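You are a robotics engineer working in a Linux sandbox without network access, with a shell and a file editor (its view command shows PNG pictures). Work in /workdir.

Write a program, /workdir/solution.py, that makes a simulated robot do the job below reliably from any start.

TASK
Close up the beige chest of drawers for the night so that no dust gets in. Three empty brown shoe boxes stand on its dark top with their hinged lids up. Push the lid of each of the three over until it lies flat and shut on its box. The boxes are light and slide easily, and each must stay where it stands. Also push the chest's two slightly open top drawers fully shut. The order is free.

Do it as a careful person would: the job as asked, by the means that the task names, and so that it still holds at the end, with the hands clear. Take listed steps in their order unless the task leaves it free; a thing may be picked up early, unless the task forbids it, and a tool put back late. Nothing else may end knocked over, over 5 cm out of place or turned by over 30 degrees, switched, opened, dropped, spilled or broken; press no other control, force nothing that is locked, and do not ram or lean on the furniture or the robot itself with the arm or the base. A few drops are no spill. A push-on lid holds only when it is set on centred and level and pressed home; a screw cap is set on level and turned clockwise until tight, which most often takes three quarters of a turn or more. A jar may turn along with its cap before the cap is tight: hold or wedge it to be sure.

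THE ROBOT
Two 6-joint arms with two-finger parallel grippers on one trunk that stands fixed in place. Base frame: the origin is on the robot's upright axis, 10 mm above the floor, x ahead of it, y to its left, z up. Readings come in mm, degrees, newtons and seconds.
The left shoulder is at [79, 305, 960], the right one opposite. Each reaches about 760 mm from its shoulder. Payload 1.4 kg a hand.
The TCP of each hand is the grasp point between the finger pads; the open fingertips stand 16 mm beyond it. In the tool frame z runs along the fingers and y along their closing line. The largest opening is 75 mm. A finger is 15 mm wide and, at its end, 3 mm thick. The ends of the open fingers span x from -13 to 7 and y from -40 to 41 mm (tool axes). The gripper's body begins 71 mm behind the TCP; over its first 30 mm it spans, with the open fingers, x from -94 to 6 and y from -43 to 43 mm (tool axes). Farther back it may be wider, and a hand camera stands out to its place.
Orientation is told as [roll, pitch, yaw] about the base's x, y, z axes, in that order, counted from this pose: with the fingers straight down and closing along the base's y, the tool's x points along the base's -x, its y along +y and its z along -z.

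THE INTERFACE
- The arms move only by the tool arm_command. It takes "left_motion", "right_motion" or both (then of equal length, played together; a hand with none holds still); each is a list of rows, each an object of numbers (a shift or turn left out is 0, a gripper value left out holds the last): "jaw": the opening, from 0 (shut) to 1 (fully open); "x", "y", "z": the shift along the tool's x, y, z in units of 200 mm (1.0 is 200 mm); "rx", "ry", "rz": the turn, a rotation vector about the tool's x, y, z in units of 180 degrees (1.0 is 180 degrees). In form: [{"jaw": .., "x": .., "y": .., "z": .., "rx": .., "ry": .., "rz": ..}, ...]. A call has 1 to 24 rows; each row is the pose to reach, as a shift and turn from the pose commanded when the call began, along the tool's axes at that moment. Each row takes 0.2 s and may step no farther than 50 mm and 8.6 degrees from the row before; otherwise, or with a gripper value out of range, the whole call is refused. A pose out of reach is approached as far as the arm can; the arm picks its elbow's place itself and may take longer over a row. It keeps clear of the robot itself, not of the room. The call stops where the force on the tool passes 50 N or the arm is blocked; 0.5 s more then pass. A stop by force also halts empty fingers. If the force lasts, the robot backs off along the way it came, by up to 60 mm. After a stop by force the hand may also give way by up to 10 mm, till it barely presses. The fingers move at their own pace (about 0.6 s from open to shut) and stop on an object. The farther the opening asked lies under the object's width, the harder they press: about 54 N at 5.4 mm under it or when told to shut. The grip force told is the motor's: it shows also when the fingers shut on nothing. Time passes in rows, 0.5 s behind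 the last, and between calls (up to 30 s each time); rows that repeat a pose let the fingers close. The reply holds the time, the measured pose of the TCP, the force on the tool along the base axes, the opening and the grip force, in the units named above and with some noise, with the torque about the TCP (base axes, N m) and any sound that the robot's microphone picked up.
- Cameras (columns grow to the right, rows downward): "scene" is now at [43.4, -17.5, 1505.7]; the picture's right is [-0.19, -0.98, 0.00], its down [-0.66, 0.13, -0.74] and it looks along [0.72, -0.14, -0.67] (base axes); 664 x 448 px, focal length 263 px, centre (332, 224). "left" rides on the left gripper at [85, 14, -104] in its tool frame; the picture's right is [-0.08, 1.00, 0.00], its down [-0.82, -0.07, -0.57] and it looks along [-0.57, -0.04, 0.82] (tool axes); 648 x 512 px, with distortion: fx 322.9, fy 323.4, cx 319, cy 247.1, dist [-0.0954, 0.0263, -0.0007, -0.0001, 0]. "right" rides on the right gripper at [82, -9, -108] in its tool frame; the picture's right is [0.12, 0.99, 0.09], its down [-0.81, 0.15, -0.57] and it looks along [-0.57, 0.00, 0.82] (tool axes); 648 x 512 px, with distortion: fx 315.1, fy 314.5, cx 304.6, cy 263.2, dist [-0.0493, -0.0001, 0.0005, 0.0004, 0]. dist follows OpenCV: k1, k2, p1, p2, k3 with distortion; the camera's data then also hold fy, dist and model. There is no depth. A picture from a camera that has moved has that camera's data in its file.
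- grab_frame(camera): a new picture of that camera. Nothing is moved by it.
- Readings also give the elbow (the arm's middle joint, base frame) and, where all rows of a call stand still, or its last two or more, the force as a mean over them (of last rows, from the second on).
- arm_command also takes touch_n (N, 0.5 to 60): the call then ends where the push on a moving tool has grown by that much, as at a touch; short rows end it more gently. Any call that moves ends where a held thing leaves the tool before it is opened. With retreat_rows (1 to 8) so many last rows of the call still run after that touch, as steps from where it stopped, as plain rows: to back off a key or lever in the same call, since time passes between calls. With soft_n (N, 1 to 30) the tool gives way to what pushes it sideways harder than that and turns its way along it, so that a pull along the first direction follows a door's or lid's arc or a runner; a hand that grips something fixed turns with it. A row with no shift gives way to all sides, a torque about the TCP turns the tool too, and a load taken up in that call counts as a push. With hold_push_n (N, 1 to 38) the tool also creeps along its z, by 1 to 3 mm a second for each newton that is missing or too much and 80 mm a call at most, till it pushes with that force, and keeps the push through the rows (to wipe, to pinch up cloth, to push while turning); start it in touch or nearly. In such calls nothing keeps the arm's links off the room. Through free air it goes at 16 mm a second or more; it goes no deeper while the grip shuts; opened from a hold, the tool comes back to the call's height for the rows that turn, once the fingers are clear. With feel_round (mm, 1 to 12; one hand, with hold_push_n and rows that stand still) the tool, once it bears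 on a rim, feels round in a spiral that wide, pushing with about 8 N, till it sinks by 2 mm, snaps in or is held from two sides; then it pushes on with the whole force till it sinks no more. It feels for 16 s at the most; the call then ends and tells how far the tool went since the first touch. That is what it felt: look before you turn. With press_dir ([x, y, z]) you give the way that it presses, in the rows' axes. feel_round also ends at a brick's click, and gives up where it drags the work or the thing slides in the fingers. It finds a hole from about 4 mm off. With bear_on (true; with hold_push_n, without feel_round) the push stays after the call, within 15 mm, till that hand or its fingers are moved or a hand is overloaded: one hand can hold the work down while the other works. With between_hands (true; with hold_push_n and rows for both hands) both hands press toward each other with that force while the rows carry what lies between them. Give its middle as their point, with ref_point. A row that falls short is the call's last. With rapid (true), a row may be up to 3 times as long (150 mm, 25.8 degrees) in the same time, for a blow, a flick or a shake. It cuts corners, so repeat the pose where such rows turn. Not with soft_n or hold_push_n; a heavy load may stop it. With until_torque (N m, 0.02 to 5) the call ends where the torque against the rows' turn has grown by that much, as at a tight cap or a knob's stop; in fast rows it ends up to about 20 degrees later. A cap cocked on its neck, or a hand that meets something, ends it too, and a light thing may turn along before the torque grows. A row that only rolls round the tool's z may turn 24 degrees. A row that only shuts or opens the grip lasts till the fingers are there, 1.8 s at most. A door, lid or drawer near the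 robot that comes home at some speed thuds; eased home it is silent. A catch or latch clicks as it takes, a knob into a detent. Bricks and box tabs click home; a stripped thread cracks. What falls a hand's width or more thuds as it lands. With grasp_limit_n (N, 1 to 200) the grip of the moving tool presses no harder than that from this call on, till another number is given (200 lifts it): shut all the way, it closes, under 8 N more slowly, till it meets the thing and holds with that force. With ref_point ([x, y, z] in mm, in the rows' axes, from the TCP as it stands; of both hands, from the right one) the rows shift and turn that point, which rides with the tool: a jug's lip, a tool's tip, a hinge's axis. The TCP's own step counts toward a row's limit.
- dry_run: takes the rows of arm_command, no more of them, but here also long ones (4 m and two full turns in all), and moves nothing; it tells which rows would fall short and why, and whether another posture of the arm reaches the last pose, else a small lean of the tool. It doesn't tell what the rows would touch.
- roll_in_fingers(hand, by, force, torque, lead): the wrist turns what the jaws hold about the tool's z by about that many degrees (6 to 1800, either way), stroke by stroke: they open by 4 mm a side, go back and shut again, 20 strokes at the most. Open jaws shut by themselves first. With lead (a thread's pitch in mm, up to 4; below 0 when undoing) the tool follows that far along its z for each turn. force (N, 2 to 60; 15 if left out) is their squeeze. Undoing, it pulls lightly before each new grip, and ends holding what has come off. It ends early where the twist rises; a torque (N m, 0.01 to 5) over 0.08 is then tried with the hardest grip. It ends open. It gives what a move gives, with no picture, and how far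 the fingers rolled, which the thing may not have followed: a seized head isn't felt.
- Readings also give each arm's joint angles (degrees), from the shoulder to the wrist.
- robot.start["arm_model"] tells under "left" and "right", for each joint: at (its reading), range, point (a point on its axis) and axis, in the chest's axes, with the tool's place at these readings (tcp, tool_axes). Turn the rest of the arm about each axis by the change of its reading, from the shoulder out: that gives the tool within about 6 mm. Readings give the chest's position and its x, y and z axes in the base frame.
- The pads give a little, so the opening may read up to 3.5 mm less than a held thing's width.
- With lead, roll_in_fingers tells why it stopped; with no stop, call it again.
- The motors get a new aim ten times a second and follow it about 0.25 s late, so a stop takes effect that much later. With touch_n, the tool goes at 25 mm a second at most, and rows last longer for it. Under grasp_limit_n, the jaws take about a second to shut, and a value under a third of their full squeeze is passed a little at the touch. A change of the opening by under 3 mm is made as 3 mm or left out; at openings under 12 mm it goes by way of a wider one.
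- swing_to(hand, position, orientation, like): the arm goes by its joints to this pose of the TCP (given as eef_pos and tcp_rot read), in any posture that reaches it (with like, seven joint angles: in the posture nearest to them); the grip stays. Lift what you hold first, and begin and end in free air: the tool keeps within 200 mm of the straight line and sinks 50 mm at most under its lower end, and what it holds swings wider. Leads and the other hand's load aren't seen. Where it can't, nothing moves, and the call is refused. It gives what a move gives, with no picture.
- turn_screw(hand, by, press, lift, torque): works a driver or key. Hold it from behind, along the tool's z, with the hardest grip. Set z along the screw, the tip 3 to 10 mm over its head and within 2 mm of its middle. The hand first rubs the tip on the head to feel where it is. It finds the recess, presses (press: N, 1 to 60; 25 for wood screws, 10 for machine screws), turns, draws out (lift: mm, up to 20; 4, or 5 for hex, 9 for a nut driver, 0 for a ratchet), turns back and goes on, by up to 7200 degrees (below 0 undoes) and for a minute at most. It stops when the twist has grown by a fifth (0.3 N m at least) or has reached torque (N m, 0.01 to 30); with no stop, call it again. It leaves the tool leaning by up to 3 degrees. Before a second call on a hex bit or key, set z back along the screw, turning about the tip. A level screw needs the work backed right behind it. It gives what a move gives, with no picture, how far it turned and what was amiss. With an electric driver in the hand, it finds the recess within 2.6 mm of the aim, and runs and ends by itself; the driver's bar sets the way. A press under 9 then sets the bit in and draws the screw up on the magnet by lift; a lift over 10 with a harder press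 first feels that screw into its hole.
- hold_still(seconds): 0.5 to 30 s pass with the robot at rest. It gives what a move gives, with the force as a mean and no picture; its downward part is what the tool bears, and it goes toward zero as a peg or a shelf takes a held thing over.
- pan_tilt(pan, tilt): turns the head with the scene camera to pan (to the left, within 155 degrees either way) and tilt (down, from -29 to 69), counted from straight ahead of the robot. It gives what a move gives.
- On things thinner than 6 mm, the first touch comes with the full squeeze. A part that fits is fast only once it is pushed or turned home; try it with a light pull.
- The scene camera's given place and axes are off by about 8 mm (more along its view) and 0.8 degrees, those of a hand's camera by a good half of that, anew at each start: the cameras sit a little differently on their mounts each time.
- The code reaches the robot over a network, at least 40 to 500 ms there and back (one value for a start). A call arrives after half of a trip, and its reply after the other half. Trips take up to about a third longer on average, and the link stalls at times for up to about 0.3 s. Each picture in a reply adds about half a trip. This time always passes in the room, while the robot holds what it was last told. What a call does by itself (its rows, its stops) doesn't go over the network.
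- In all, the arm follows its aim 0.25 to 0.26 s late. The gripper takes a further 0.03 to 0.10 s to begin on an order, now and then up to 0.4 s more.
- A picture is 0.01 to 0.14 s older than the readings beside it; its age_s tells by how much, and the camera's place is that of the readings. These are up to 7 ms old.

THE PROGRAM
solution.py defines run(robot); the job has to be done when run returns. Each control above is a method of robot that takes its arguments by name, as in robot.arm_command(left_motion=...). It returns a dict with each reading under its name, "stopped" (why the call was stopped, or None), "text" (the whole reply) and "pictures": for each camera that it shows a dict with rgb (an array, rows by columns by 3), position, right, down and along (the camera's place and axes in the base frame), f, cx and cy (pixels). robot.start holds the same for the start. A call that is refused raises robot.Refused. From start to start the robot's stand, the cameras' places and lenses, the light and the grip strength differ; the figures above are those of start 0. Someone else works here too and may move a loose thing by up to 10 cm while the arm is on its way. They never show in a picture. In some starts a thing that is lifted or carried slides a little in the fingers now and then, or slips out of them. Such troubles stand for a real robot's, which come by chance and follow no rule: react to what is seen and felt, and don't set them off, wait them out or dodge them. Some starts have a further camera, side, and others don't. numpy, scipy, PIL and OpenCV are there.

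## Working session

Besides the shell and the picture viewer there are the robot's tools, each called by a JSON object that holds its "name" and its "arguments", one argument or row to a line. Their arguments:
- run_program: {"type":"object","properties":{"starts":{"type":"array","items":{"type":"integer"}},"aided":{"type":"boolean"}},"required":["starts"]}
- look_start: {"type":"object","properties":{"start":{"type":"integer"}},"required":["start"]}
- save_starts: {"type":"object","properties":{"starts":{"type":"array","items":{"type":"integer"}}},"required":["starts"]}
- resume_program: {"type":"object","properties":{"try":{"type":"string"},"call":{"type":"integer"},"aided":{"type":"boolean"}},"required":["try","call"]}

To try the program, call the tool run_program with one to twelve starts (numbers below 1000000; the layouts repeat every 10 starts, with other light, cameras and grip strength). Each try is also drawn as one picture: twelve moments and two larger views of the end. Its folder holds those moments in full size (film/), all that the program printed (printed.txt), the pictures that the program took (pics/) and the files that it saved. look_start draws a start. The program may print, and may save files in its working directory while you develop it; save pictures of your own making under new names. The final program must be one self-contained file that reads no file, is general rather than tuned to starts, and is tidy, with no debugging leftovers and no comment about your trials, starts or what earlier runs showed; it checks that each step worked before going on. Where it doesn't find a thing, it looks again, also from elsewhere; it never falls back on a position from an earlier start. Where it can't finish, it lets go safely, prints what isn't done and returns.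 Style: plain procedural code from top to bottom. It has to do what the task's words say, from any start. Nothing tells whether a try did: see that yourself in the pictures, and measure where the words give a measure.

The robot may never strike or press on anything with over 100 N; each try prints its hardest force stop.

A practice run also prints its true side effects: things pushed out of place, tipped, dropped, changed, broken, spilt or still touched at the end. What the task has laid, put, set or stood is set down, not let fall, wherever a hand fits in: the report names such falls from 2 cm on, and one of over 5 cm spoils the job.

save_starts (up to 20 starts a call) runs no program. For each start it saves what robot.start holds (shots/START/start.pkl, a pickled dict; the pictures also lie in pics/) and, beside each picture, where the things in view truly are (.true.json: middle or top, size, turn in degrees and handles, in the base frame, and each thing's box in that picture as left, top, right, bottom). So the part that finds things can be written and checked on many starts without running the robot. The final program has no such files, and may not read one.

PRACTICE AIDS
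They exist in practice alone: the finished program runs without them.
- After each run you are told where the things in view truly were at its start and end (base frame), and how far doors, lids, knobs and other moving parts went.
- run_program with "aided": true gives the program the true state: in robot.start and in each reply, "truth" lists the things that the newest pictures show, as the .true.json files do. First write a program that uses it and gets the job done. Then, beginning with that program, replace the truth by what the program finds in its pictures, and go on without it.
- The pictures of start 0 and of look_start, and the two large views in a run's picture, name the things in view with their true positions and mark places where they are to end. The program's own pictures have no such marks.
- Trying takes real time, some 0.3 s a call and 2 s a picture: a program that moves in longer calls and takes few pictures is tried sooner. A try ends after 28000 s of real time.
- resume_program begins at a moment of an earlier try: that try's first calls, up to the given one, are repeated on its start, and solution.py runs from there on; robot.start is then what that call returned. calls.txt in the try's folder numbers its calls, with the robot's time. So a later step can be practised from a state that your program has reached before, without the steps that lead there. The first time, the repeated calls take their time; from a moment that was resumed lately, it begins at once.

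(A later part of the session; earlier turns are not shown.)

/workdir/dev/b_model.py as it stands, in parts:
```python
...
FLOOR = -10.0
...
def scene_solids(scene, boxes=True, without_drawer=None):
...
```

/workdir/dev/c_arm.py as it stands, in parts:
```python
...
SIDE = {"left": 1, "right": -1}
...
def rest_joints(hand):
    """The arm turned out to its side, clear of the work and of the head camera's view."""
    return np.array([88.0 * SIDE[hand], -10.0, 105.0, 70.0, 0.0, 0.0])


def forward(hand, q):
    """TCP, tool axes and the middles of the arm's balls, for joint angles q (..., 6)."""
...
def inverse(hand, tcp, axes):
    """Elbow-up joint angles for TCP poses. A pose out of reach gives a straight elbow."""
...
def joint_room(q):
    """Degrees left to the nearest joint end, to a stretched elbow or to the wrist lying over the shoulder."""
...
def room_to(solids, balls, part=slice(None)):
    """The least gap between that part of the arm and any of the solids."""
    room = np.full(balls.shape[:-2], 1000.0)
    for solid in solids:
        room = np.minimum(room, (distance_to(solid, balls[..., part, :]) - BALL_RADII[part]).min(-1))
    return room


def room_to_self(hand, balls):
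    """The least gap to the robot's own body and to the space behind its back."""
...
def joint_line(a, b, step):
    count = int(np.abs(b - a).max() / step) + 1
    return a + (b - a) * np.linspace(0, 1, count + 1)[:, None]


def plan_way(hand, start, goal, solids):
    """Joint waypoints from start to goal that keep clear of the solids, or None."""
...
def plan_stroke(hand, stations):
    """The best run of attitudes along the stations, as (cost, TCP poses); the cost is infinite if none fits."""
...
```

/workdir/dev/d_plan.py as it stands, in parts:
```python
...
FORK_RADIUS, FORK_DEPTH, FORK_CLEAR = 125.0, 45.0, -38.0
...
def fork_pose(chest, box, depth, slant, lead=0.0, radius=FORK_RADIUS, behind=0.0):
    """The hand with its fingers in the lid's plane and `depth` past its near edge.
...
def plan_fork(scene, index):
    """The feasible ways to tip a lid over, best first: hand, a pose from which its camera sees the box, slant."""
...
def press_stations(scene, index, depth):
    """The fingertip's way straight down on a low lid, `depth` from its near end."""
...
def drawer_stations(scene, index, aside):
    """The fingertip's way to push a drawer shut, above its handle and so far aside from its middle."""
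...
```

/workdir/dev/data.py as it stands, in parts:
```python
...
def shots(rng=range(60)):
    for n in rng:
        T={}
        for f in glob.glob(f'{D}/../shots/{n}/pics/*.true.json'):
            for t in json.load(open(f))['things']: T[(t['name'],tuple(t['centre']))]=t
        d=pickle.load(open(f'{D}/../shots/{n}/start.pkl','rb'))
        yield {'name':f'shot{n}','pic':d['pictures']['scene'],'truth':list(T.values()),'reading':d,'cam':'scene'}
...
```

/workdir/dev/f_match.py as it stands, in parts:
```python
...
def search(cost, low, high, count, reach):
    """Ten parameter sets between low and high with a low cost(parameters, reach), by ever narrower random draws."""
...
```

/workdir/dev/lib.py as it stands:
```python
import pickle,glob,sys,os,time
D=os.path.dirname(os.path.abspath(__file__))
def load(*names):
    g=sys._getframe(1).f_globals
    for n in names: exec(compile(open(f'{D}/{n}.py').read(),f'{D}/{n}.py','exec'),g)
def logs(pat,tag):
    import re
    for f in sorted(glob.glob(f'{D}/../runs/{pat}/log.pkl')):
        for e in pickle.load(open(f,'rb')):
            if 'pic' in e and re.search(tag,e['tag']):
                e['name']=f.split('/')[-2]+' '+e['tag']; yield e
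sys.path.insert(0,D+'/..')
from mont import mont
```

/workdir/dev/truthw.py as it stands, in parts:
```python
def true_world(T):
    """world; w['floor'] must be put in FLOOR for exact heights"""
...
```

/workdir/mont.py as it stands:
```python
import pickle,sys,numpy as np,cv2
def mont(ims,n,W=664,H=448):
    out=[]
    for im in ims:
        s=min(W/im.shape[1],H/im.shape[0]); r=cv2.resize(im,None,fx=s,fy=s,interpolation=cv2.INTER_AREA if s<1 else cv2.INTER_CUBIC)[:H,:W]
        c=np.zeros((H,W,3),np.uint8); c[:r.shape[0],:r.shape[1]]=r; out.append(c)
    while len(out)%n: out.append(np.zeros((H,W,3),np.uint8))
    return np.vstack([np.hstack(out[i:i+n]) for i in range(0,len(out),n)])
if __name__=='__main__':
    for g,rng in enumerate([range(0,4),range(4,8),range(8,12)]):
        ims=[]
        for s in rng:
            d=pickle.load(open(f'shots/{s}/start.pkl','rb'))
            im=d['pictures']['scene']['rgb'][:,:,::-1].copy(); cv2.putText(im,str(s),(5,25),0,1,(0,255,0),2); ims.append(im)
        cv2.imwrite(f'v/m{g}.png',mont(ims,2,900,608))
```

{"name": "run_program", "arguments": {
  "starts": [11,0,2,3],
  "aided": true
}}

```text
start 11: the program ran to its end; ended at 292 s after 141 calls; force stops 0; side effects: none; picture: runs/012_start11/film.png
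truly, at the start (base frame, mm): size thirty-five praia box lid middle [610.0, 347.0, 1176.0], turned to 97.0 degrees (shut 0.0, open 165.0); size thirty-seven praia box lid middle [581.0, 21.0, 1192.0], turned to 87.6 degrees (shut 0.0, open 165.0); size thirty-six praia box lid middle [569.0, 92.0, 1177.0], turned to 96.0 degrees (shut 0.0, open 165.0); insole chest second column first drawer middle [557.0, -43.0, 796.0], slid to 57.3 (shut 0.0, open 401.0); insole chest first column first drawer middle [612.0, 419.0, 796.0], slid to 57.3 (shut 0.0, open 401.0); shoe box middle [591.0, 195.0, 1010.0], turned 168.0 degrees; shoe box middle [620.0, 453.0, 1010.0], turned 174.0 degrees; soda crystals tub middle [583.0, -324.0, 1018.0], turned 29.0 degrees; lid middle [583.0, -324.0, 1077.0], turned 29.0 degrees; insole middle [578.0, 308.0, 743.0], turned 172.0 degrees; insole chest third column first drawer middle [558.0, -513.0, 796.0], slid to 0.0 (shut 0.0, open 401.0); insole middle [592.0, 422.0, 743.0], turned 172.0 degrees; insole middle [550.0, 73.0, 743.0], turned 174.0 degrees; shoe box middle [564.0, -65.0, 1017.0], turned -11.0 degrees
truly, at the end (base frame, mm): size thirty-five praia box lid middle [622.0, 470.0, 1060.0], turned to -0.0 degrees (shut 0.0, open 165.0); size thirty-seven praia box lid middle [560.0, -86.0, 1075.0], turned to -0.0 degrees (shut 0.0, open 165.0); size thirty-six praia box lid middle [598.0, 209.0, 1060.0], turned to -0.0 degrees (shut 0.0, open 165.0); insole chest second column first drawer middle [614.0, -50.0, 796.0], slid to -0.0 (shut 0.0, open 401.0); insole chest first column first drawer middle [669.0, 413.0, 796.0], slid to -0.0 (shut 0.0, open 401.0); shoe last middle [-346.0, 482.0, 1022.0], turned -97.0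 degrees; shoe last middle [-346.0, 484.0, 1112.0], turned 83.0 degrees
truly, parts that move: size thirty-five praia box lid turns from 0 (shut) to 165 (open) degrees: 97 at the start, -0 to 97 on the way, -0 at the end; size thirty-seven praia box lid turns from 0 (shut) to 165 (open) degrees: 87.6 at the start, -0 to 87.7 on the way, -0 at the end; size thirty-six praia box lid turns from 0 (shut) to 165 (open) degrees: 96 at the start, -0 to 96 on the way, -0 at the end; insole chest second column first drawer slides from 0 (shut) to 401 (open) mm: 57.3 at the start, -0 to 57.3 on the way, -0 at the end; insole chest first column first drawer slides from 0 (shut) to 401 (open) mm: 57.3 at the start, -0 to 57.3 on the way, -0 at the end; insole chest third column first drawer slides from 0 (shut) to 401 (open) mm: 0 at the start, 0 to 0 on the way, 0 at the end; insole chest first column second drawer slides from 0 (shut) to 401 (open) mm: 0 at the start, 0 to 0 on the way, 0 at the end; insole chest second column second drawer slides from 0 (shut) to 401 (open) mm: 0 at the start, 0 to 0 on the way, 0 at the end
END [-0. -0.] [-0. -0. -0.] moved [1.8 4.6 3.5]

start 0: the program ran to its end; ended at 281 s after 135 calls; force stops 0; side effects: none; picture: runs/012_start0/film.png
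truly, at the start (base frame, mm): size thirty-five praia box lid middle [591.0, 78.0, 1219.0], turned to 85.2 degrees (shut 0.0, open 165.0); size thirty-seven praia box lid middle [546.0, -271.0, 1235.0], turned to 93.0 degrees (shut 0.0, open 165.0); size thirty-six praia box lid middle [575.0, -218.0, 1219.0], turned to 90.1 degrees (shut 0.0, open 165.0); insole chest second column first drawer middle [547.0, -360.0, 820.0], slid to 60.0 (shut 0.0, open 420.0); insole chest first column first drawer middle [605.0, 125.0, 820.0], slid to 60.0 (shut 0.0, open 420.0); soda crystals tub middle [447.0, -615.0, 1053.0], turned -8.0 degrees; lid middle [447.0, -615.0, 1114.0], turned -8.0 degrees; shoe box middle [541.0, -374.0, 1052.0], turned -3.0 degrees; insole middle [512.0, -476.0, 765.0], turned 176.0 degrees; shoe box middle [614.0, 161.0, 1044.0], turned 165.0 degrees; insole middle [526.0, -357.0, 765.0], turned 174.0 degrees; insole middle [598.0, 246.0, 765.0], turned 174.0 degrees
truly, at the end (base frame, mm): size thirty-five praia box lid middle [620.0, 179.0, 1096.0], turned to -0.0 degrees (shut 0.0, open 165.0); size thirty-seven praia box lid middle [531.0, -370.0, 1112.0], turned to -0.0 degrees (shut 0.0, open 165.0); size thirty-six praia box lid middle [573.0, -113.0, 1096.0], turned to -0.0 degrees (shut 0.0, open 165.0); insole chest second column first drawer middle [607.0, -367.0, 820.0], slid to -0.0 (shut 0.0, open 420.0); insole chest first column first drawer middle [665.0, 118.0, 820.0], slid to -0.0 (shut 0.0, open 420.0); soda crystals tub middle [447.0, -615.0, 1053.0], turned -8.0 degrees; lid middle [447.0, -615.0, 1114.0], turned -8.0 degrees
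truly, parts that move: size thirty-five praia box lid turns from 0 (shut) to 165 (open) degrees: 85.2 at the start, -0 to 85.2 on the way, -0 at the end; size thirty-seven praia box lid turns from 0 (shut) to 165 (open) degrees: 93 at the start, -0 to 93 on the way, -0 at the end; size thirty-six praia box lid turns from 0 (shut) to 165 (open) degrees: 90.1 at the start, -0 to 90.1 on the way, -0 at the end; insole chest second column first drawer slides from 0 (shut) to 420 (open) mm: 60 at the start, -0 to 60 on the way, -0 at the end; insole chest first column first drawer slides from 0 (shut) to 420 (open) mm: 60 at the start, -0 to 60 on the way, -0 at the end; insole chest first column second drawer slides from 0 (shut) to 420 (open) mm: 0 at the start, 0 to 0 on the way, 0 at the end; insole chest third column first drawer slides from 0 (shut) to 420 (open) mm: 0 at the start, 0 to 0 on the way, 0 at the end; insole chest second column second drawer slides from 0 (shut) to 420 (open) mm: 0 at the start, 0 to 0 on the way, 0 at the end
END [-0. -0.] [-0. -0. -0.] moved [ 0.6 11.3 26.1]

start 2: the program ran to its end; ended at 317 s after 133 calls; force stops 0; side effects: none; picture: runs/012_start2/film.png
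truly, at the start (base frame, mm): size thirty-five praia box lid middle [520.0, 433.0, 1185.0], turned to 97.0 degrees (shut 0.0, open 165.0); size thirty-seven praia box lid middle [552.0, 96.0, 1201.0], turned to 93.0 degrees (shut 0.0, open 165.0); size thirty-six praia box lid middle [552.0, 184.0, 1185.0], turned to 85.3 degrees (shut 0.0, open 165.0); insole chest second column first drawer middle [537.0, 28.0, 803.0], slid to 57.5 (shut 0.0, open 403.0); insole chest first column first drawer middle [517.0, 495.0, 803.0], slid to 57.5 (shut 0.0, open 403.0); shoe box middle [514.0, 540.0, 1018.0], turned -177.0 degrees; water bottle middle [507.0, -216.0, 1068.0], turned -121.0 degrees; lid middle [507.0, -216.0, 1167.0], turned -121.0 degrees; insole middle [496.0, 494.0, 750.0], turned -179.0 degrees; insole middle [492.0, 609.0, 750.0], turned -176.0 degrees; insole chest third column first drawer middle [614.0, -437.0, 803.0], slid to 0.0 (shut 0.0, open 403.0)
truly, at the end (base frame, mm): size thirty-five praia box lid middle [519.0, 558.0, 1068.0], turned to -0.0 degrees (shut 0.0, open 165.0); size thirty-seven praia box lid middle [548.0, -14.0, 1083.0], turned to -0.0 degrees (shut 0.0, open 165.0); size thirty-six praia box lid middle [536.0, 282.0, 1068.0], turned to -0.0 degrees (shut 0.0, open 165.0); insole chest second column first drawer middle [594.0, 30.0, 803.0], slid to -0.0 (shut 0.0, open 403.0); insole chest first column first drawer middle [575.0, 498.0, 803.0], slid to -0.0 (shut 0.0, open 403.0); shoe box middle [518.0, 540.0, 1018.0], turned 179.0 degrees
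truly, parts that move: size thirty-five praia box lid turns from 0 (shut) to 165 (open) degrees: 97 at the start, -0 to 97 on the way, -0 at the end; size thirty-seven praia box lid turns from 0 (shut) to 165 (open) degrees: 93 at the start, -0 to 93 on the way, -0 at the end; size thirty-six praia box lid turns from 0 (shut) to 165 (open) degrees: 85.3 at the start, -0 to 85.3 on the way, -0 at the end; insole chest second column first drawer slides from 0 (shut) to 403 (open) mm: 57.5 at the start, -0 to 57.5 on the way, -0 at the end; insole chest first column first drawer slides from 0 (shut) to 403 (open) mm: 57.5 at the start, -0 to 57.5 on the way, -0 at the end; insole chest third column first drawer slides from 0 (shut) to 403 (open) mm: 0 at the start, 0 to 0 on the way, 0 at the end; insole chest first column second drawer slides from 0 (shut) to 403 (open) mm: 0 at the start, 0 to 0 on the way, 0 at the end; insole chest second column second drawer slides from 0 (shut) to 403 (open) mm: 0 at the start, 0 to 0 on the way, 0 at the end
END [-0. -0.] [-0. -0. -0.] moved [3.7 5.  7.5]

start 3: the program ran to its end; ended at 66 s after 25 calls; force stops 0; side effects: none; picture: runs/012_start3/film.png
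truly, at the start (base frame, mm): size thirty-five praia box lid middle [538.0, 368.0, 1185.0], turned to 108.0 degrees (shut 0.0, open 165.0); size thirty-seven praia box lid middle [541.0, 65.0, 1205.0], turned to 93.0 degrees (shut 0.0, open 165.0); size thirty-six praia box lid middle [534.0, 136.0, 1190.0], turned to 89.9 degrees (shut 0.0, open 165.0); insole chest second column first drawer middle [520.0, -5.0, 804.0], slid to 58.0 (shut 0.0, open 406.0); insole chest first column first drawer middle [548.0, 466.0, 804.0], slid to 58.0 (shut 0.0, open 406.0); shoe box middle [544.0, 498.0, 1021.0], turned 177.0 degrees; insole chest third column first drawer middle [550.0, -479.0, 804.0], slid to 0.0 (shut 0.0, open 406.0)
truly, at the end (base frame, mm): size thirty-five praia box lid middle [538.0, 368.0, 1185.0], turned to 108.0 degrees (shut 0.0, open 165.0); size thirty-seven praia box lid middle [541.0, 65.0, 1205.0], turned to 93.0 degrees (shut 0.0, open 165.0); size thirty-six praia box lid middle [534.0, 136.0, 1190.0], turned to 89.9 degrees (shut 0.0, open 165.0); insole chest second column first drawer middle [578.0, -9.0, 804.0], slid to -0.0 (shut 0.0, open 406.0); insole chest first column first drawer middle [606.0, 462.0, 804.0], slid to -0.0 (shut 0.0, open 406.0); shoe box middle [525.0, -33.0, 1028.0], turned -9.0 degrees; insole middle [557.0, -8.0, 751.0], turned 177.0 degrees; insole middle [550.0, -123.0, 751.0], turned 179.0 degrees; shoe box middle [534.0, 230.0, 1021.0], turned 180.0 degrees; insole chest second column second drawer middle [578.0, -9.0, 591.0], slid to 0.0 (shut 0.0, open 406.0)
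truly, parts that move: size thirty-five praia box lid turns from 0 (shut) to 165 (open) degrees: 108 at the start, 108 to 108 on the way, 108 at the end; size thirty-seven praia box lid turns from 0 (shut) to 165 (open) degrees: 93 at the start, 93 to 93 on the way, 93 at the end; size thirty-six praia box lid turns from 0 (shut) to 165 (open) degrees: 89.9 at the start, 89.9 to 89.9 on the way, 89.9 at the end; insole chest second column first drawer slides from 0 (shut) to 406 (open) mm: 58 at the start, -0 to 58 on the way, -0 at the end; insole chest first column first drawer slides from 0 (shut) to 406 (open) mm: 58 at the start, -0 to 58 on the way, -0 at the end; insole chest third column first drawer slides from 0 (shut) to 406 (open) mm: 0 at the start, 0 to 0 on the way, 0 at the end; insole chest first column second drawer slides from 0 (shut) to 406 (open) mm: 0 at the start, 0 to 0 on the way, 0 at the end; insole chest second column second drawer slides from 0 (shut) to 406 (open) mm: 0 at the start, 0 to 0 on the way, 0 at the end
Stopped: I could not get a clear view to check the last step.
Not done: top drawer 2 from the left was not seen to be shut.
Not done: the lid of box 1 from the left was not seen to be shut.
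Not done: the lid of box 2 from the left was not seen to be shut.
Not done: the lid of box 3 from the left was not seen to be shut.
END [-0. -0.] [108.   89.9  93. ] moved [0. 0. 0.]
```

```bash
cd /workdir; cat runs/012_start3/trace.txt; cat runs/012_start3/calls.txt | tail -8; sed -n '/^tip_lid 1/,$p' runs/012_start0/trace.txt | cut -c1-130
```

```text
 look (array([58.6, 58.6]), array([108.9,  90. ,  93.8])) true (array([58., 58.]), array([108. ,  89.9,  93. ]))
shut_drawer 0 0 t 17 out 58.0
   mv out 58.0 gap 0.0 F [-0.4  0.7  2.5] lag [-1.   3.5  2. ] [ 0.3 -0.7 -0.7  1.6  0.5  0.9]
   ! arm_command None thud
   mv out -0.0 gap 0.0 F [-12.7  -1.3   3.7] lag [-10.4   0.5  -3. ] [ 1.7 -0.9  1.3  1.8 -1.   0.9]
   mv out -0.0 gap 0.0 F [-30.    1.1  -3.2] lag [-27.7   0.6 -21.7] [ 4.4  0.8  3.3  3.4 -3.   1.1]
   mv out -0.0 gap 0.0 F [-30.4   2.2  -1.7] lag [-29.6   0.6 -22.2] [ 4.7  0.7  3.5  3.5 -3.3  1.3]
   mv out -0.0 gap 0.0 F [ 2.4 -0.5 -3.7] lag [ 0.  -2.6 -2.2] [-0.2  0.4  0.2  0.1 -0.   0. ]
= shut_drawer 0 left out -0.0
 look (array([ 1.7, 58.7]), array([109. ,  89.9,  93.7])) true (array([-0., 58.]), array([108. ,  89.9,  93. ]))
shut_drawer 1 0 t 41 out 58.0
   mv out 58.0 gap 0.0 F [-0.4 -1.1  1.4] lag [-1.3 -4.3  3.4] [-0.1 -0.3 -0.9  0.9 -0.8  0. ]
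   ! arm_command None thud
   mv out -0.0 gap 0.0 F [-13.5   3.6   3. ] lag [-15.7  -3.5  -2. ] [-2.5 -1.   0.9  2.5  0.8 -1.1]
   mv out -0.0 gap 0.0 F [-31.   -0.9   0.3] lag [-41.1 -15.  -30.3] [-6.2  0.1  2.8  6.8 -1.4 -2.3]
   mv out -0.0 gap 0.0 F [-32.3   2.5   1.1] lag [-43.7 -14.9 -31.1] [-6.5 -0.   3.   7.  -1.  -2.6]
   mv out -0.0 gap 0.0 F [ 0.9  1.2 -3.8] lag [ 1.4  4.  -4.8] [ 0.3  0.9  0.3 -0.2  0.5 -0. ]
= shut_drawer 1 left out -0.0
PARK FAILED
18 41.7 s grab_frame
19 50.6 s arm_command
20 56.2 s arm_command
21 57.1 s arm_command
22 60.7 s arm_command
23 62.8 s arm_command
24 63.8 s arm_command
25 66.3 s arm_command
tip_lid 1 0 t 145 near [0. 0.] yaw 0.0 lid 90.1
   mv near [0. 0.] yaw 0.0 lid 90.1 gap 0.0 F [ 0.2 -0.4  3.4] lag [-1.4 -2.5  1.5] [-0.5 -0.1 -0.5  0.8  0.4 -0. ]
   mv near [0. 0.] yaw 0.0 lid 90.1 gap 66.1 F [ 1.1 -1.2  0.8] lag [-1.5 -1.5  1.3] [-0.2 -0.  -0.6  0.9  0.2 -0. ]
  sight True [202.   86.1] err [ 8.5 -8.2  6.5 -2.   4.  -2.1] moved [  1.2 -16.8  -2.8]
   mv near [0. 0.] yaw 0.0 lid 90.1 gap 66.1 F [ 0.6 -1.7  2.1] lag [-0.1 -1.   2.2] [-0.2  0.1 -0.6  0.6  0.1  0.3]
  sight True [167.   94.2] err [10.2 -8.   7.9 -0.4  4.2 -2.1] moved [1.5 1.1 0.9]
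  watch [0.5 0.1] [-0.  90.7] [134.   95.3] aside 0.7 | true near [0. 0.] yaw 0.0 lid 90.1
   mv near [0. 0.] yaw 0.0 lid 90.1 gap 37.1 F [-3.4 -0.4 -3.3] lag [-1.  -0.1 -5.7] [-0.  -0.2  0.4  0.9  0.1  0.3]
   mv near [0. 0.] yaw 0.0 lid 90.1 gap 20.6 F [-2.6 -0.9 -2.2] lag [-1.4 -0.5 -3.3] [ 0.1 -0.3  0.5  0.3 -0.2 -0.1]
   mv near [0. 0.] yaw 0.0 lid 89.6 gap 7.0 F [-1.  -1.8 -1.1] lag [-0.8 -1.3 -1.9] [-0.1 -0.2  0.3  0.2 -0.1  0.1]
   mv near [-2.  7.] yaw -1.1 lid 79.7 gap 7.3 F [-2.3 -3.7 -0.1] lag [-1.3 -2.  -1.7] [-0.2 -0.4  0.4  0.2 -0.1  0.7]
  watch [-2.4  7.2] [-1.7 80.1] [110.   99.6] aside -2.5 | true near [-2.  7.] yaw -1.1 lid 79.7
   mv near [-5.8 -6.6] yaw -1.7 lid 54.9 gap 6.6 F [-0.5 -0.7  2.7] lag [ 0.5 -2.5  4.2] [-0.4 -0.2 -0.5  0.2  0.3  0.2]
  watch [-5.4 -6.6] [-2.  55.7] [93.  97.7] aside 0.6 | true near [-5.8 -6.6] yaw -1.7 lid 54.9
   mv near [-9.7 -2.6] yaw -2.9 lid 39.2 gap 6.6 F [ 1.5 -1.4  3.3] lag [ 0.1 -3.4  6.2] [-0.3 -0.3 -0.9  0.8 -0.4  0.4]
  watch [-9.3 -2.3] [-3.3 40.1] [78.  98.1] aside 1.9 | true near [-9.7 -2.6] yaw -2.9 lid 39.1
   mv near [-9.7 -2.6] yaw -2.9 lid 24.1 gap 6.6 F [ 0.9 -1.5  1.5] lag [ 0.6 -4.7  7.2] [-0.6 -0.7 -0.5  0.3  0.1  0.5]
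  watch [-9.7 -2.4] [-3.4 25. ] [78.  98.6] aside 1.3 | true near [-9.7 -2.6] yaw -2.9 lid 24.1
   mv near [-9.7 -2.6] yaw -2.9 lid 24.1 gap 36.8 F [-1.7 -2.  -0.4] lag [ 0.2 -1.5  0. ] [-0.3 -0.2  0.4 -0.2  0.4 -0.4]
   mv near [-9.7 -2.6] yaw -2.9 lid 24.1 gap 36.8 F [4.  2.6 0.7] lag [ 1.8  0.1 -0.3] [-0.4  0.2  0.  -0.3  0.5 -0.1]
= tip_lid 1 right near [-9.7 -2.6] yaw -2.9 lid 24.1
 look (array([-0.1, -0.9]), array([ 0.7, 24.4, 93.1])) true (array([-0., -0.]), array([-0. , 24.1, 93. ]))
press_lid 1 0 t 189 near [-9.7 -2.6] yaw -2.9 lid 24.1
   mv near [-9.7 -2.6] yaw -2.9 lid 24.1 gap 0.0 F [-5.  -4.6 -5.2] lag [-0.3 -2.2 -3.4] [-0.3 -0.1  0.3  0.5  0.5 -0.3]
   ! arm_command None thud
   mv near [-9.7 -2.6] yaw -2.9 lid -0.0 gap 0.0 F [2.8 3.1 5.8] lag [ 9.   5.2 31.5] [ 0.1 -0.7 -1.5 -3.9 -0.4 -0.2]
   mv near [-9.7 -2.6] yaw -2.9 lid -0.0 gap 0.0 F [-2.3 -0.7  4.7] lag [15.1  8.8 56.8] [ 0.1 -2.5 -1.4 -7.5 -0.4  0.3]
   mv near [-9.7 -2.6] yaw -2.9 lid -0.0 gap 0.0 F [-0.7  0.8  7. ] lag [15.4  9.  59.2] [ 0.1 -2.5 -2.  -7.1 -0.3  0.3]
   mv near [-9.7 -2.6] yaw -2.9 lid -0.0 gap 0.0 F [7.9 3.1 6.5] lag [ 3.1  1.  -9.3] [-0.3  1.  -0.3  0.8  0.5  0.4]
= press_lid 1 right near [-9.7 -2.6] yaw -2.9 lid -0.0
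 look (array([-0.1, -1. ]), array([ 0.7, -0. , 93.1])) true (array([-0., -0.]), array([-0., -0., 93.]))
tip_lid 2 0 t 219 near [0. 0.] yaw 0.0 lid 93.0
   mv near [0. 0.] yaw 0.0 lid 93.0 gap 0.0 F [0.  2.6 1.6] lag [-0.1 -0.7 -1.1] [-0.2  0.1 -0.1  0.4  0.   0.3]
   mv near [0. 0.] yaw 0.0 lid 93.0 gap 66.1 F [ 0.5 -0.4  2.1] lag [ 0.2  0.3 -0.9] [ 0.  -0.1  0.3 -0.2  0.   0.2]
  sight True [210.   94.4] err [11.2 -9.6 -2.2 -1.1  3.1 -1.9] moved [ 2.9 -2.3 -9.9]
   mv near [0. 0.] yaw 0.0 lid 93.0 gap 66.1 F [-0.1 -1.4  2.5] lag [0.3 0.2 0.1] [ 0.2  0.3 -0.4  0.5 -0.4  0.2]
  sight True [112.   93.9] err [ 8.7 -9.4  1.1 -0.9  3.8 -2.1] moved [-3.1 -0.4  1.1]
  watch None [38.  77.7] | true near [0. 0.] yaw 0.0 lid 93.0
   mv near [0. 0.] yaw 0.0 lid 93.0 gap 37.1 F [-1.   1.4  0.4] lag [-0.8  0.6 -2.3] [ 0.2 -0.  -0.1  0.8 -0.1  0.2]
   mv near [0. 0.] yaw 0.0 lid 93.0 gap 22.0 F [-2.2  1.2 -3.8] lag [-1.7 -0.2 -5.4] [ 0.1 -0.3  0.5  0.9 -0.1 -0.2]
   mv near [  0.2 -15. ] yaw 0.0 lid 86.7 gap 2.8 F [-1.5  0.6 -1.7] lag [-0.5 -1.7 -3.7] [-0.1 -0.1  0.3  0.5 -0.3 -0.3]
   mv near [-10. -16.] yaw 2.9 lid 73.7 gap 6.3 F [1.9 1.9 2.7] lag [0.8 2.  3.8] [ 0.2  0.4 -0.8  0.1  0.4 -0.3]
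  watch [ -9.5 -14.8] [ 2.9 74.4] [81.  93.1] aside 6.8 | true near [-10. -16.] yaw 2.9 lid 73.7
   mv near [-17.5  -8.6] yaw 5.2 lid 55.9 gap 6.3 F [1.7 1.7 3.6] lag [-0.9  5.1  7.8] [ 0.4 -0.1 -0.7 -0.5  0.8 -0.3]
  watch [-16.9  -6.9] [ 5.3 57.6] [80.  95.4] aside 6.0 | true near [-17.5  -8.6] yaw 5.2 lid 55.9
   mv near [-23.   -3.9] yaw 6.9 lid 38.0 gap 6.3 F [-1.2  4.  -0.9] lag [-1.9  5.7  8.8] [ 0.6 -0.5 -0.6 -0.3  0.4 -0.1]
  watch [-22.5  -2.5] [ 7.1 39.3] [86. 97.] aside 1.3 | true near [-23.   -3.9] yaw 6.9 lid 38.0
   mv near [-24.9  -2.3] yaw 7.4 lid 23.7 gap 6.3 F [0.4 2.6 4. ] lag [-1.5  5.1  8.1] [ 0.3 -0.5 -0.6 -0.3  0.8 -0.3]
  watch [-24.9  -0.8] [ 7.8 24.4] [82.  96.8] aside 0.1 | true near [-24.9  -2.3] yaw 7.4 lid 23.7
   mv near [-24.9  -2.3] yaw 7.4 lid 23.5 gap 37.4 F [-0.4  1.4 -0.6] lag [ 0.7  1.  -2.1] [ 0.4 -0.1  0.1  0.6 -0.6 -0.2]
   mv near [-24.9  -2.3] yaw 7.4 lid 23.5 gap 37.4 F [ 2.9 -1.4  2.3] lag [ 1.5 -1.   4.5] [ 0.3  0.4 -1.1  0.5 -0.5 -0.8]
= tip_lid 2 right near [-24.9  -2.3] yaw 7.4 lid 23.5
 look (array([-0.1, -1. ]), array([ 0.7, -0. , 24.2])) true (array([-0., -0.]), array([-0. , -0. , 23.5]))
press_lid 2 0 t 257 near [-24.9  -2.3] yaw 7.4 lid 23.5
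   mv near [-24.9  -2.3] yaw 7.4 lid 23.5 gap 0.0 F [-4.8 -1.2 -5.1] lag [-3.8 -2.1 -3. ] [-0.5 -0.9  1.4 -0.3  0.6 -0.6]
   ! arm_command None thud
   mv near [-24.9  -2.3] yaw 7.4 lid -0.0 gap 0.0 F [-1.6  1.4  1.7] lag [ 3.8 -0.7 23.6] [ 0.3 -1.8 -0.1 -2.9 -0.7  0.2]
   mv near [-24.9  -2.3] yaw 7.4 lid -0.0 gap 0.0 F [-2.9  1.1  3.5] lag [15.9 -4.4 44.5] [ 0.1 -2.6 -0.9 -6.5 -0.7  1. ]
   mv near [-24.9  -2.3] yaw 7.4 lid -0.0 gap 0.0 F [-1.1  0.4  5. ] lag [16.1 -3.9 45.9] [ 0.2 -2.6 -1.2 -6.3 -0.7  1.1]
   mv near [-24.9  -2.3] yaw 7.4 lid -0.0 gap 0.0 F [ 4.6 -0.9  3.6] lag [ 1.5  0.3 -6.6] [-0.1  0.5  0.1  0.6  0.4  0.1]
= press_lid 2 right near [-24.9  -2.3] yaw 7.4 lid -0.0
 look (array([-0.2, -1.2]), array([ 0.7, -0.1, -0.9])) true (array([-0., -0.]), array([-0., -0., -0.]))
```

```bash
cd /workdir; cat > dev/brief.py <<'E'
import sys,re,glob
for d in sorted(sum((glob.glob('/workdir/runs/'+p) for p in sys.argv[1:]),[])):
    print('##',d.split('/')[-1]);job=''
    for l in open(d+'/trace.txt'):
        l=re.sub(r' +',' ',l.rstrip()).replace('[ ','[').replace(' ]',']')
        if re.match('tip_lid|press_lid|shut_dr',l):
            job=l.split()[0]
            if job=='tip_lid' or l.split()[2]!='0': print(l)
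        elif l.startswith('= press') or 'FAIL' in l or l.startswith(' look None') or (l.startswith(' !') and 'None thud' not in l) or l.startswith('= tip'): print(l)
        elif l.startswith('= shut') and '0.0' not in l: print(l)
        elif job=='tip_lid':
            if l.startswith(' sight'): print(l[:l.index('moved')])
            elif l.startswith(' watch'):
                m=re.search(r'(aside \S+|None .*\]) \| true near (.*)',l)
                if not m[2].startswith('[0. 0.] yaw 0.0') or 'None' in l: print('  w',m[1],m[2])
            elif l.startswith(' mv'):
                g=float(re.search(r'gap (\S+)',l)[1])
                if g<12 and 12<pg<30 or (g>12 and pg>g-3 and '[0. 0.]' not in l and not 30<pg<40>g>30): print('  m',l[9:l.index(' F ')])
                pg=g
        if 'pg' not in dir(): pg=0
E
python dev/brief.py '012_start11' 012_start2
```

```text
## 012_start11
tip_lid 0 0 t 82 near [0. 0.] yaw 0.0 lid 97.0
 sight True [211. 97.] err [-6.7 5.7 8.4 -4.5 -1. 2.5] 
 sight True [74. 94.4] err [-13.5 2.8 14.6 -4.1 -1. 0.8] 
  m [0. 0.] yaw 0.0 lid 97.0 gap 7.4
  w aside -1.5 [-1.5 1.7] yaw -2.3 lid 77.2
  w aside -2.3 [-4.8 6.8] yaw -2.9 lid 59.3
  w aside -3.2 [-5. 8.8] yaw -2.9 lid 40.2
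  w aside -2.6 [-4.9 5.3] yaw -2.3 lid 24.6
= tip_lid 0 left near [-4.8 4.4] yaw -2.3 lid 24.5
= press_lid 0 left near [-4.8 4.4] yaw -2.3 lid -0.0
tip_lid 1 0 t 148 near [0. 0.] yaw 0.0 lid 96.0
 sight True [138. 90.2] err [-17.4 -1. -10.5 -5.3 -3.7 1.6] 
 sight True [71. 93.5] err [-18.6 -1.8 -3.7 -5.6 -2.5 0.7] 
  m [0. 0.] yaw 0.0 lid 95.9 gap 7.4
  w aside -2.2 [2.1 7.7] yaw -2.9 lid 79.6
  w aside 0.1 [-1.8 0.4] yaw -2.4 lid 57.8
  w aside 1.3 [-3.8 -1.4] yaw -1.8 lid 39.6
  w aside 0.3 [-3.2 -0.7] yaw -1.2 lid 24.2
= tip_lid 1 left near [-3.2 -0.7] yaw -1.2 lid 24.1
= press_lid 1 left near [1.6 0.4] yaw -1.2 lid -0.0
tip_lid 2 0 t 212 near [0. 0.] yaw 0.0 lid 87.6
 sight True [182. 92.1] err [-7.4 -8.5 7. -5.2 -0.8 2.4] 
 sight True [94. 93.5] err [-7.5 -6.4 12.4 -6.9 -0.2 -0.2] 
  m [0.4 -5.9] yaw -1.1 lid 87.7 gap 7.2
  w aside 10.6 [0. 1.4] yaw 0.6 lid 81.1
  w aside -9.4 [-3.1 17.5] yaw 3.5 lid 61.3
  w aside -5.0 [-3. 10.6] yaw 2.4 lid 41.0
  w aside -3.1 [-3.1 9.2] yaw 1.8 lid 25.9
= tip_lid 2 left near [-3.3 8.2] yaw 1.8 lid 25.9
= press_lid 2 left near [-2.3 8.] yaw 1.8 lid -0.0
## 012_start2
tip_lid 0 0 t 82 near [0. 0.] yaw 0.0 lid 97.0
 sight True [192. 92.] err [5.4 14.7 -7.7 -0.2 1.7 -0.3] 
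 sight True [120. 93.3] err [6.5 16.3 -3.8 0.6 2.2 0.4] 
  m [-0.1 -17.6] yaw -0.6 lid 90.6 gap 7.2
  w aside 7.1 [-3.1 -16.4] yaw -0.6 lid 73.4
  w aside -0.7 [-6.9 6.5] yaw -4.0 lid 59.4
  w aside 2.5 [-9.5 12.5] yaw -5.2 lid 43.6
  w aside -1.1 [-10.7 9.2] yaw -4.6 lid 25.2
= tip_lid 0 left near [-10.8 8.2] yaw -4.6 lid 25.2
= press_lid 0 left near [-3.5 11.7] yaw -4.6 lid -0.0
tip_lid 1 0 t 151 near [0. 0.] yaw 0.0 lid 85.3
 sight True [228. 95.8] err [10.4 10.6 -9.6 4.7 1.9 -1.1] 
 sight True [85. 98.5] err [8.8 7.4 -5.5 4.9 1.9 0.3] 
  m [0.6 -3.6] yaw 0.6 lid 85.3 gap 7.0
  w aside 2.6 [0.1 5.7] yaw -2.3 lid 81.0
  w aside 0.8 [-0.6 1.3] yaw -1.7 lid 58.2
  w aside -0.2 [-1.5 1.5] yaw -1.7 lid 38.9
  w aside -1.1 [-1.3 2.5] yaw -1.7 lid 23.9
= tip_lid 1 left near [-1.3 2.5] yaw -1.7 lid 23.9
= press_lid 1 left near [1.6 1.9] yaw -1.7 lid -0.0
tip_lid 2 0 t 231 near [0. 0.] yaw 0.0 lid 93.0
 sight True [239. 92.1] err [14. 11.1 -8.6 4.3 1.8 -1.] 
 sight True [114. 97.7] err [8.2 7.8 -6.7 3.1 1.4 0.1] 
  m [0. 0.] yaw 0.0 lid 92.6 gap 6.1
  w aside -0.1 [1. 1.4] yaw 0.6 lid 77.9
  w aside -2.0 [-0.1 2.3] yaw 1.7 lid 57.5
  w aside 0.1 [-0.4 -1.7] yaw 1.7 lid 39.2
  w aside 1.0 [0.7 -2.2] yaw 1.1 lid 25.7
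= tip_lid 2 left near [0.5 -4.2] yaw 1.1 lid 25.7
= press_lid 2 left near [0.5 -4.2] yaw 1.1 lid -0.0
```

```bash
cd /workdir/dev; cat > ed.py <<'E'
def sub(f,a,b):
    f='/workdir/dev/'+f
    s=open(f).read(); assert s.count(a)==1,(f,a,s.count(a)); open(f,'w').write(s.replace(a,b))
def between(f,a,b,new):
    f='/workdir/dev/'+f
    s=open(f).read(); i=s.index(a); j=s.index(b,i) if b else len(s); open(f,'w').write(s[:i]+new+s[j:])
E
cat > t_way.py <<'E'
from lib import *
load('a_geom','b_model','c_arm','f_match','g_find','d_plan','e_move','h_act','truthw','draw','data')
def test(name,hand,pose,w):
    S=scene_solids(w);q=inverse(hand,*pose);o=[]
    for a,b in((rest_joints(hand),q),(q,rest_joints(hand))):
        t=time.time();way=plan_way(hand,a,b,S)
        o.append('NONE' if way is None else f"{len(way)}/{sum(np.abs(y-x).max() for x,y in zip(way,way[1:])):.0f}/{time.time()-t:.1f}")
    return name+hand[0]+' '+' '.join(o)
def best(choices):
    P=[(c+p,h,poses[0]) for h,(p,st) in itertools.product(SIDE,choices) for c,poses in [plan_stroke(h,st)] if poses]
    return min(P,key=lambda x:x[0])[1:]
for e in shots(range(int(sys.argv[1]),int(sys.argv[2]))):
    w=true_world(e['truth']);FLOOR=w['floor'];o=[]
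    for i in range(2):
        o.append(test('D',*best([(abs(a)/400,drawer_stations(w,i,a)) for a in(0,-110,110,-180,180)]),w));w['drawers'][i]=0
    for i in range(3):
        hand,vp,slant=plan_fork(w,i)[0];o.append(test('V',hand,vp,w))
        w['boxes'][i][3]=25;o.append(test('E',hand,fork_pose(w['chest'],w['boxes'][i],FORK_CLEAR,slant),w))
        o.append(test('P',*best([((150-d)/80,press_stations(w,i,d)) for d in(135,100,65)]),w));w['boxes'][i][3]=0
    print(e['name'],' | '.join(o))
E
python - <<'E'
from ed import *
between('c_arm.py','def plan_way','# Hand attitudes','''def plan_way(hand, start, goal, solids, clearance=40):
    """Joint waypoints from start to goal that keep clear of the solids, or None.

    Two trees of free moves are grown at random from the two ends till they meet.
    """
    def room(q):
        balls = forward(hand, q)[2]
        return np.min([room_to(solids, balls), room_to_self(hand, balls) + 20, joint_room(q) * 10], 0)

    start_room, goal_room = room(start), room(goal)

    def farthest(a, b):
        q = joint_line(a, b, 2.0)
        wanted = np.minimum(start_room - 3 + 0.5 * np.abs(q - start).max(-1),
                            goal_room - 3 + 0.5 * np.abs(q - goal).max(-1))
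        free = room(q) >= np.minimum(wanted, clearance)
        return b if free.all() else q[max(free.argmin() - 2, 0)]

    random = np.random.default_rng(0)
    trees = [[start]], [[goal]]
    for scatter in np.r_[0, np.linspace(5, 45, 600)]:
        target = start + (goal - start) * random.random() + scatter * random.normal(size=6)
        for tree in trees[::random.choice([1, -1])]:
            branch = min(tree, key=lambda branch: np.linalg.norm(branch[-1] - target))
            target = farthest(branch[-1], target)
            tree.append(branch + [target])
        if trees[0][-1][-1] is trees[1][-1][-1]:
            way, ahead = [start], trees[0][-1][1:] + trees[1][-1][::-1]
            while ahead:
                reach = max([0] + [k for k, node in enumerate(ahead) if farthest(way[-1], node) is node])
                way, ahead = way + [ahead[reach]], ahead[reach + 1:]
            return way
    return plan_way(hand, start, goal, solids, clearance / 2) if clearance > 20 else None


''')
E
python t_way.py 0 11
```

```text
shot0 Dl 5/242/1.2 4/219/0.9 | Dr 3/109/0.0 3/109/0.0 | Vl 2/125/0.0 2/125/0.0 | El 2/90/0.0 2/90/0.0 | Pl 3/108/0.0 3/101/0.0 | Vr 3/129/0.0 3/119/0.1 | Er 4/230/0.6 4/194/0.7 | Pr 4/134/0.6 4/140/0.6 | Vr 2/110/0.0 2/110/0.0 | Er 2/74/0.0 2/74/0.0 | Pr 3/97/0.3 4/117/0.2
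shot1 Dl 3/129/0.0 3/135/0.0 | Dl 5/199/0.6 4/186/0.8 | Vl 2/64/0.0 2/64/0.0 | El 2/106/0.0 2/106/0.0 | Pl 3/66/0.0 3/64/0.0 | Vl 2/131/0.0 2/131/0.0 | El 2/94/0.0 2/94/0.0 | Pl 3/105/0.0 3/97/0.0 | Vl 3/141/0.0 3/141/0.0 | El 4/167/0.1 3/160/0.3 | Pr 4/158/0.3 5/186/0.4
shot2 Dl 2/101/0.0 2/101/0.0 | Dr 5/177/1.1 4/210/0.8 | Vl 2/44/0.0 2/44/0.0 | El 2/103/0.0 2/103/0.0 | Pl 3/62/0.0 3/70/0.0 | Vr 4/185/0.6 5/206/0.4 | Er 5/191/0.7 5/211/0.9 | Pl 3/97/0.0 3/95/0.0 | Vl 3/143/0.1 3/143/0.1 | El 5/169/0.2 4/178/0.3 | Pl 4/127/0.1 3/127/0.1
shot3 Dl 2/119/0.0 2/119/0.0 | Dl 6/251/1.2 5/202/0.9 | Vl 2/57/0.0 2/57/0.0 | El 2/103/0.0 2/103/0.0 | Pl 3/65/0.0 3/73/0.0 | Vl 3/147/0.1 3/147/0.0 | El 3/82/0.0 4/84/0.1 | Pl 3/93/0.0 3/92/0.0 | Vl 3/146/0.1 3/146/0.1 | El 4/160/0.2 4/180/0.3 | Pl 3/128/0.1 4/128/0.1
shot4 Dl 3/132/0.0 3/132/0.0 | Dl 5/184/1.3 4/193/0.7 | Vl 2/63/0.0 2/63/0.0 | El 2/107/0.0 2/107/0.0 | Pl 3/72/0.0 3/69/0.0 | Vl 3/132/0.0 3/132/0.0 | El 3/104/0.0 3/129/0.2 | Pl 3/104/0.0 3/98/0.0 | Vl 2/130/0.0 2/130/0.0 | El 4/161/0.1 3/171/0.2 | Pr 4/139/0.4 4/134/0.2
shot5 Dl 2/123/0.0 2/123/0.0 | Dl 4/195/0.5 5/163/0.6 | Vl 2/59/0.0 2/59/0.0 | El 2/112/0.0 2/112/0.0 | Pl 3/76/0.0 3/70/0.0 | Vl 2/132/0.0 2/132/0.0 | El 3/89/0.0 3/94/0.0 | Pl 3/99/0.0 3/91/0.0 | Vl 3/150/0.0 3/150/0.0 | El 4/170/0.1 4/175/0.4 | Pr 4/140/0.5 5/148/0.3
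shot6 Dl 2/123/0.0 2/123/0.0 | Dr 6/230/1.3 4/240/0.9 | Vl 2/47/0.0 2/47/0.0 | El 2/114/0.0 2/114/0.0 | Pl 3/81/0.0 3/90/0.0 | Vl 2/131/0.0 2/131/0.0 | El 3/77/0.0 3/78/0.0 | Pl 3/95/0.0 3/87/0.0 | Vr 4/165/0.5 5/203/0.4 | Er 4/226/0.8 4/190/0.8 | Pl 3/120/0.0 3/120/0.0
shot7 Dl 4/214/1.0 4/203/0.5 | Dr 3/140/0.0 3/140/0.0 | Vr 3/148/0.0 3/140/0.1 | Er 5/163/0.4 4/173/0.5 | Pr 4/150/0.5 3/151/0.5 | Vr 2/44/0.0 2/44/0.0 | Er 2/85/0.0 2/85/0.0 | Pr 3/86/0.1 3/94/0.2 | Vr 2/47/0.0 2/47/0.0 | Er 2/94/0.0 2/94/0.0 | Pr 3/56/0.0 3/64/0.0
shot8 Dr 4/244/1.1 4/230/0.8 | Dl 4/200/0.9 5/200/0.8 | Vl 2/113/0.0 2/113/0.0 | El 2/103/0.0 2/103/0.0 | Pl 3/91/0.0 3/91/0.0 | Vl 3/147/0.1 3/147/0.1 | El 4/181/0.4 3/134/0.2 | Pl 3/121/0.0 3/115/0.0 | Vr 2/123/0.0 2/123/0.0 | Er 2/98/0.0 2/98/0.0 | Pr 4/101/0.1 4/106/0.2
shot9 Dl 2/93/0.0 2/93/0.0 | Dr 4/176/0.6 4/206/0.7 | Vl 2/123/0.0 2/123/0.0 | El 2/89/0.0 2/89/0.0 | Pl 3/94/0.0 3/85/0.0 | Vr 4/145/0.2 3/140/0.1 | Er 4/176/0.6 6/208/0.7 | Pl 3/116/0.1 3/119/0.0 | Vr 2/132/0.0 2/132/0.0 | Er 3/108/0.0 3/95/0.1 | Pr 4/119/0.1 4/122/0.2
shot10 Dl 3/119/0.0 3/119/0.0 | Dl 5/169/1.0 4/195/0.8 | Vl 2/114/0.0 2/114/0.0 | El 2/105/0.0 2/105/0.0 | Pl 3/96/0.0 3/89/0.0 | Vl 4/161/0.0 4/161/0.0 | El 4/160/0.3 4/166/0.3 | Pr 4/135/0.3 5/163/0.3 | Vr 3/138/0.0 3/138/0.0 | Er 3/90/0.0 4/80/0.0 | Pr 4/111/0.2 4/134/0.2
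```

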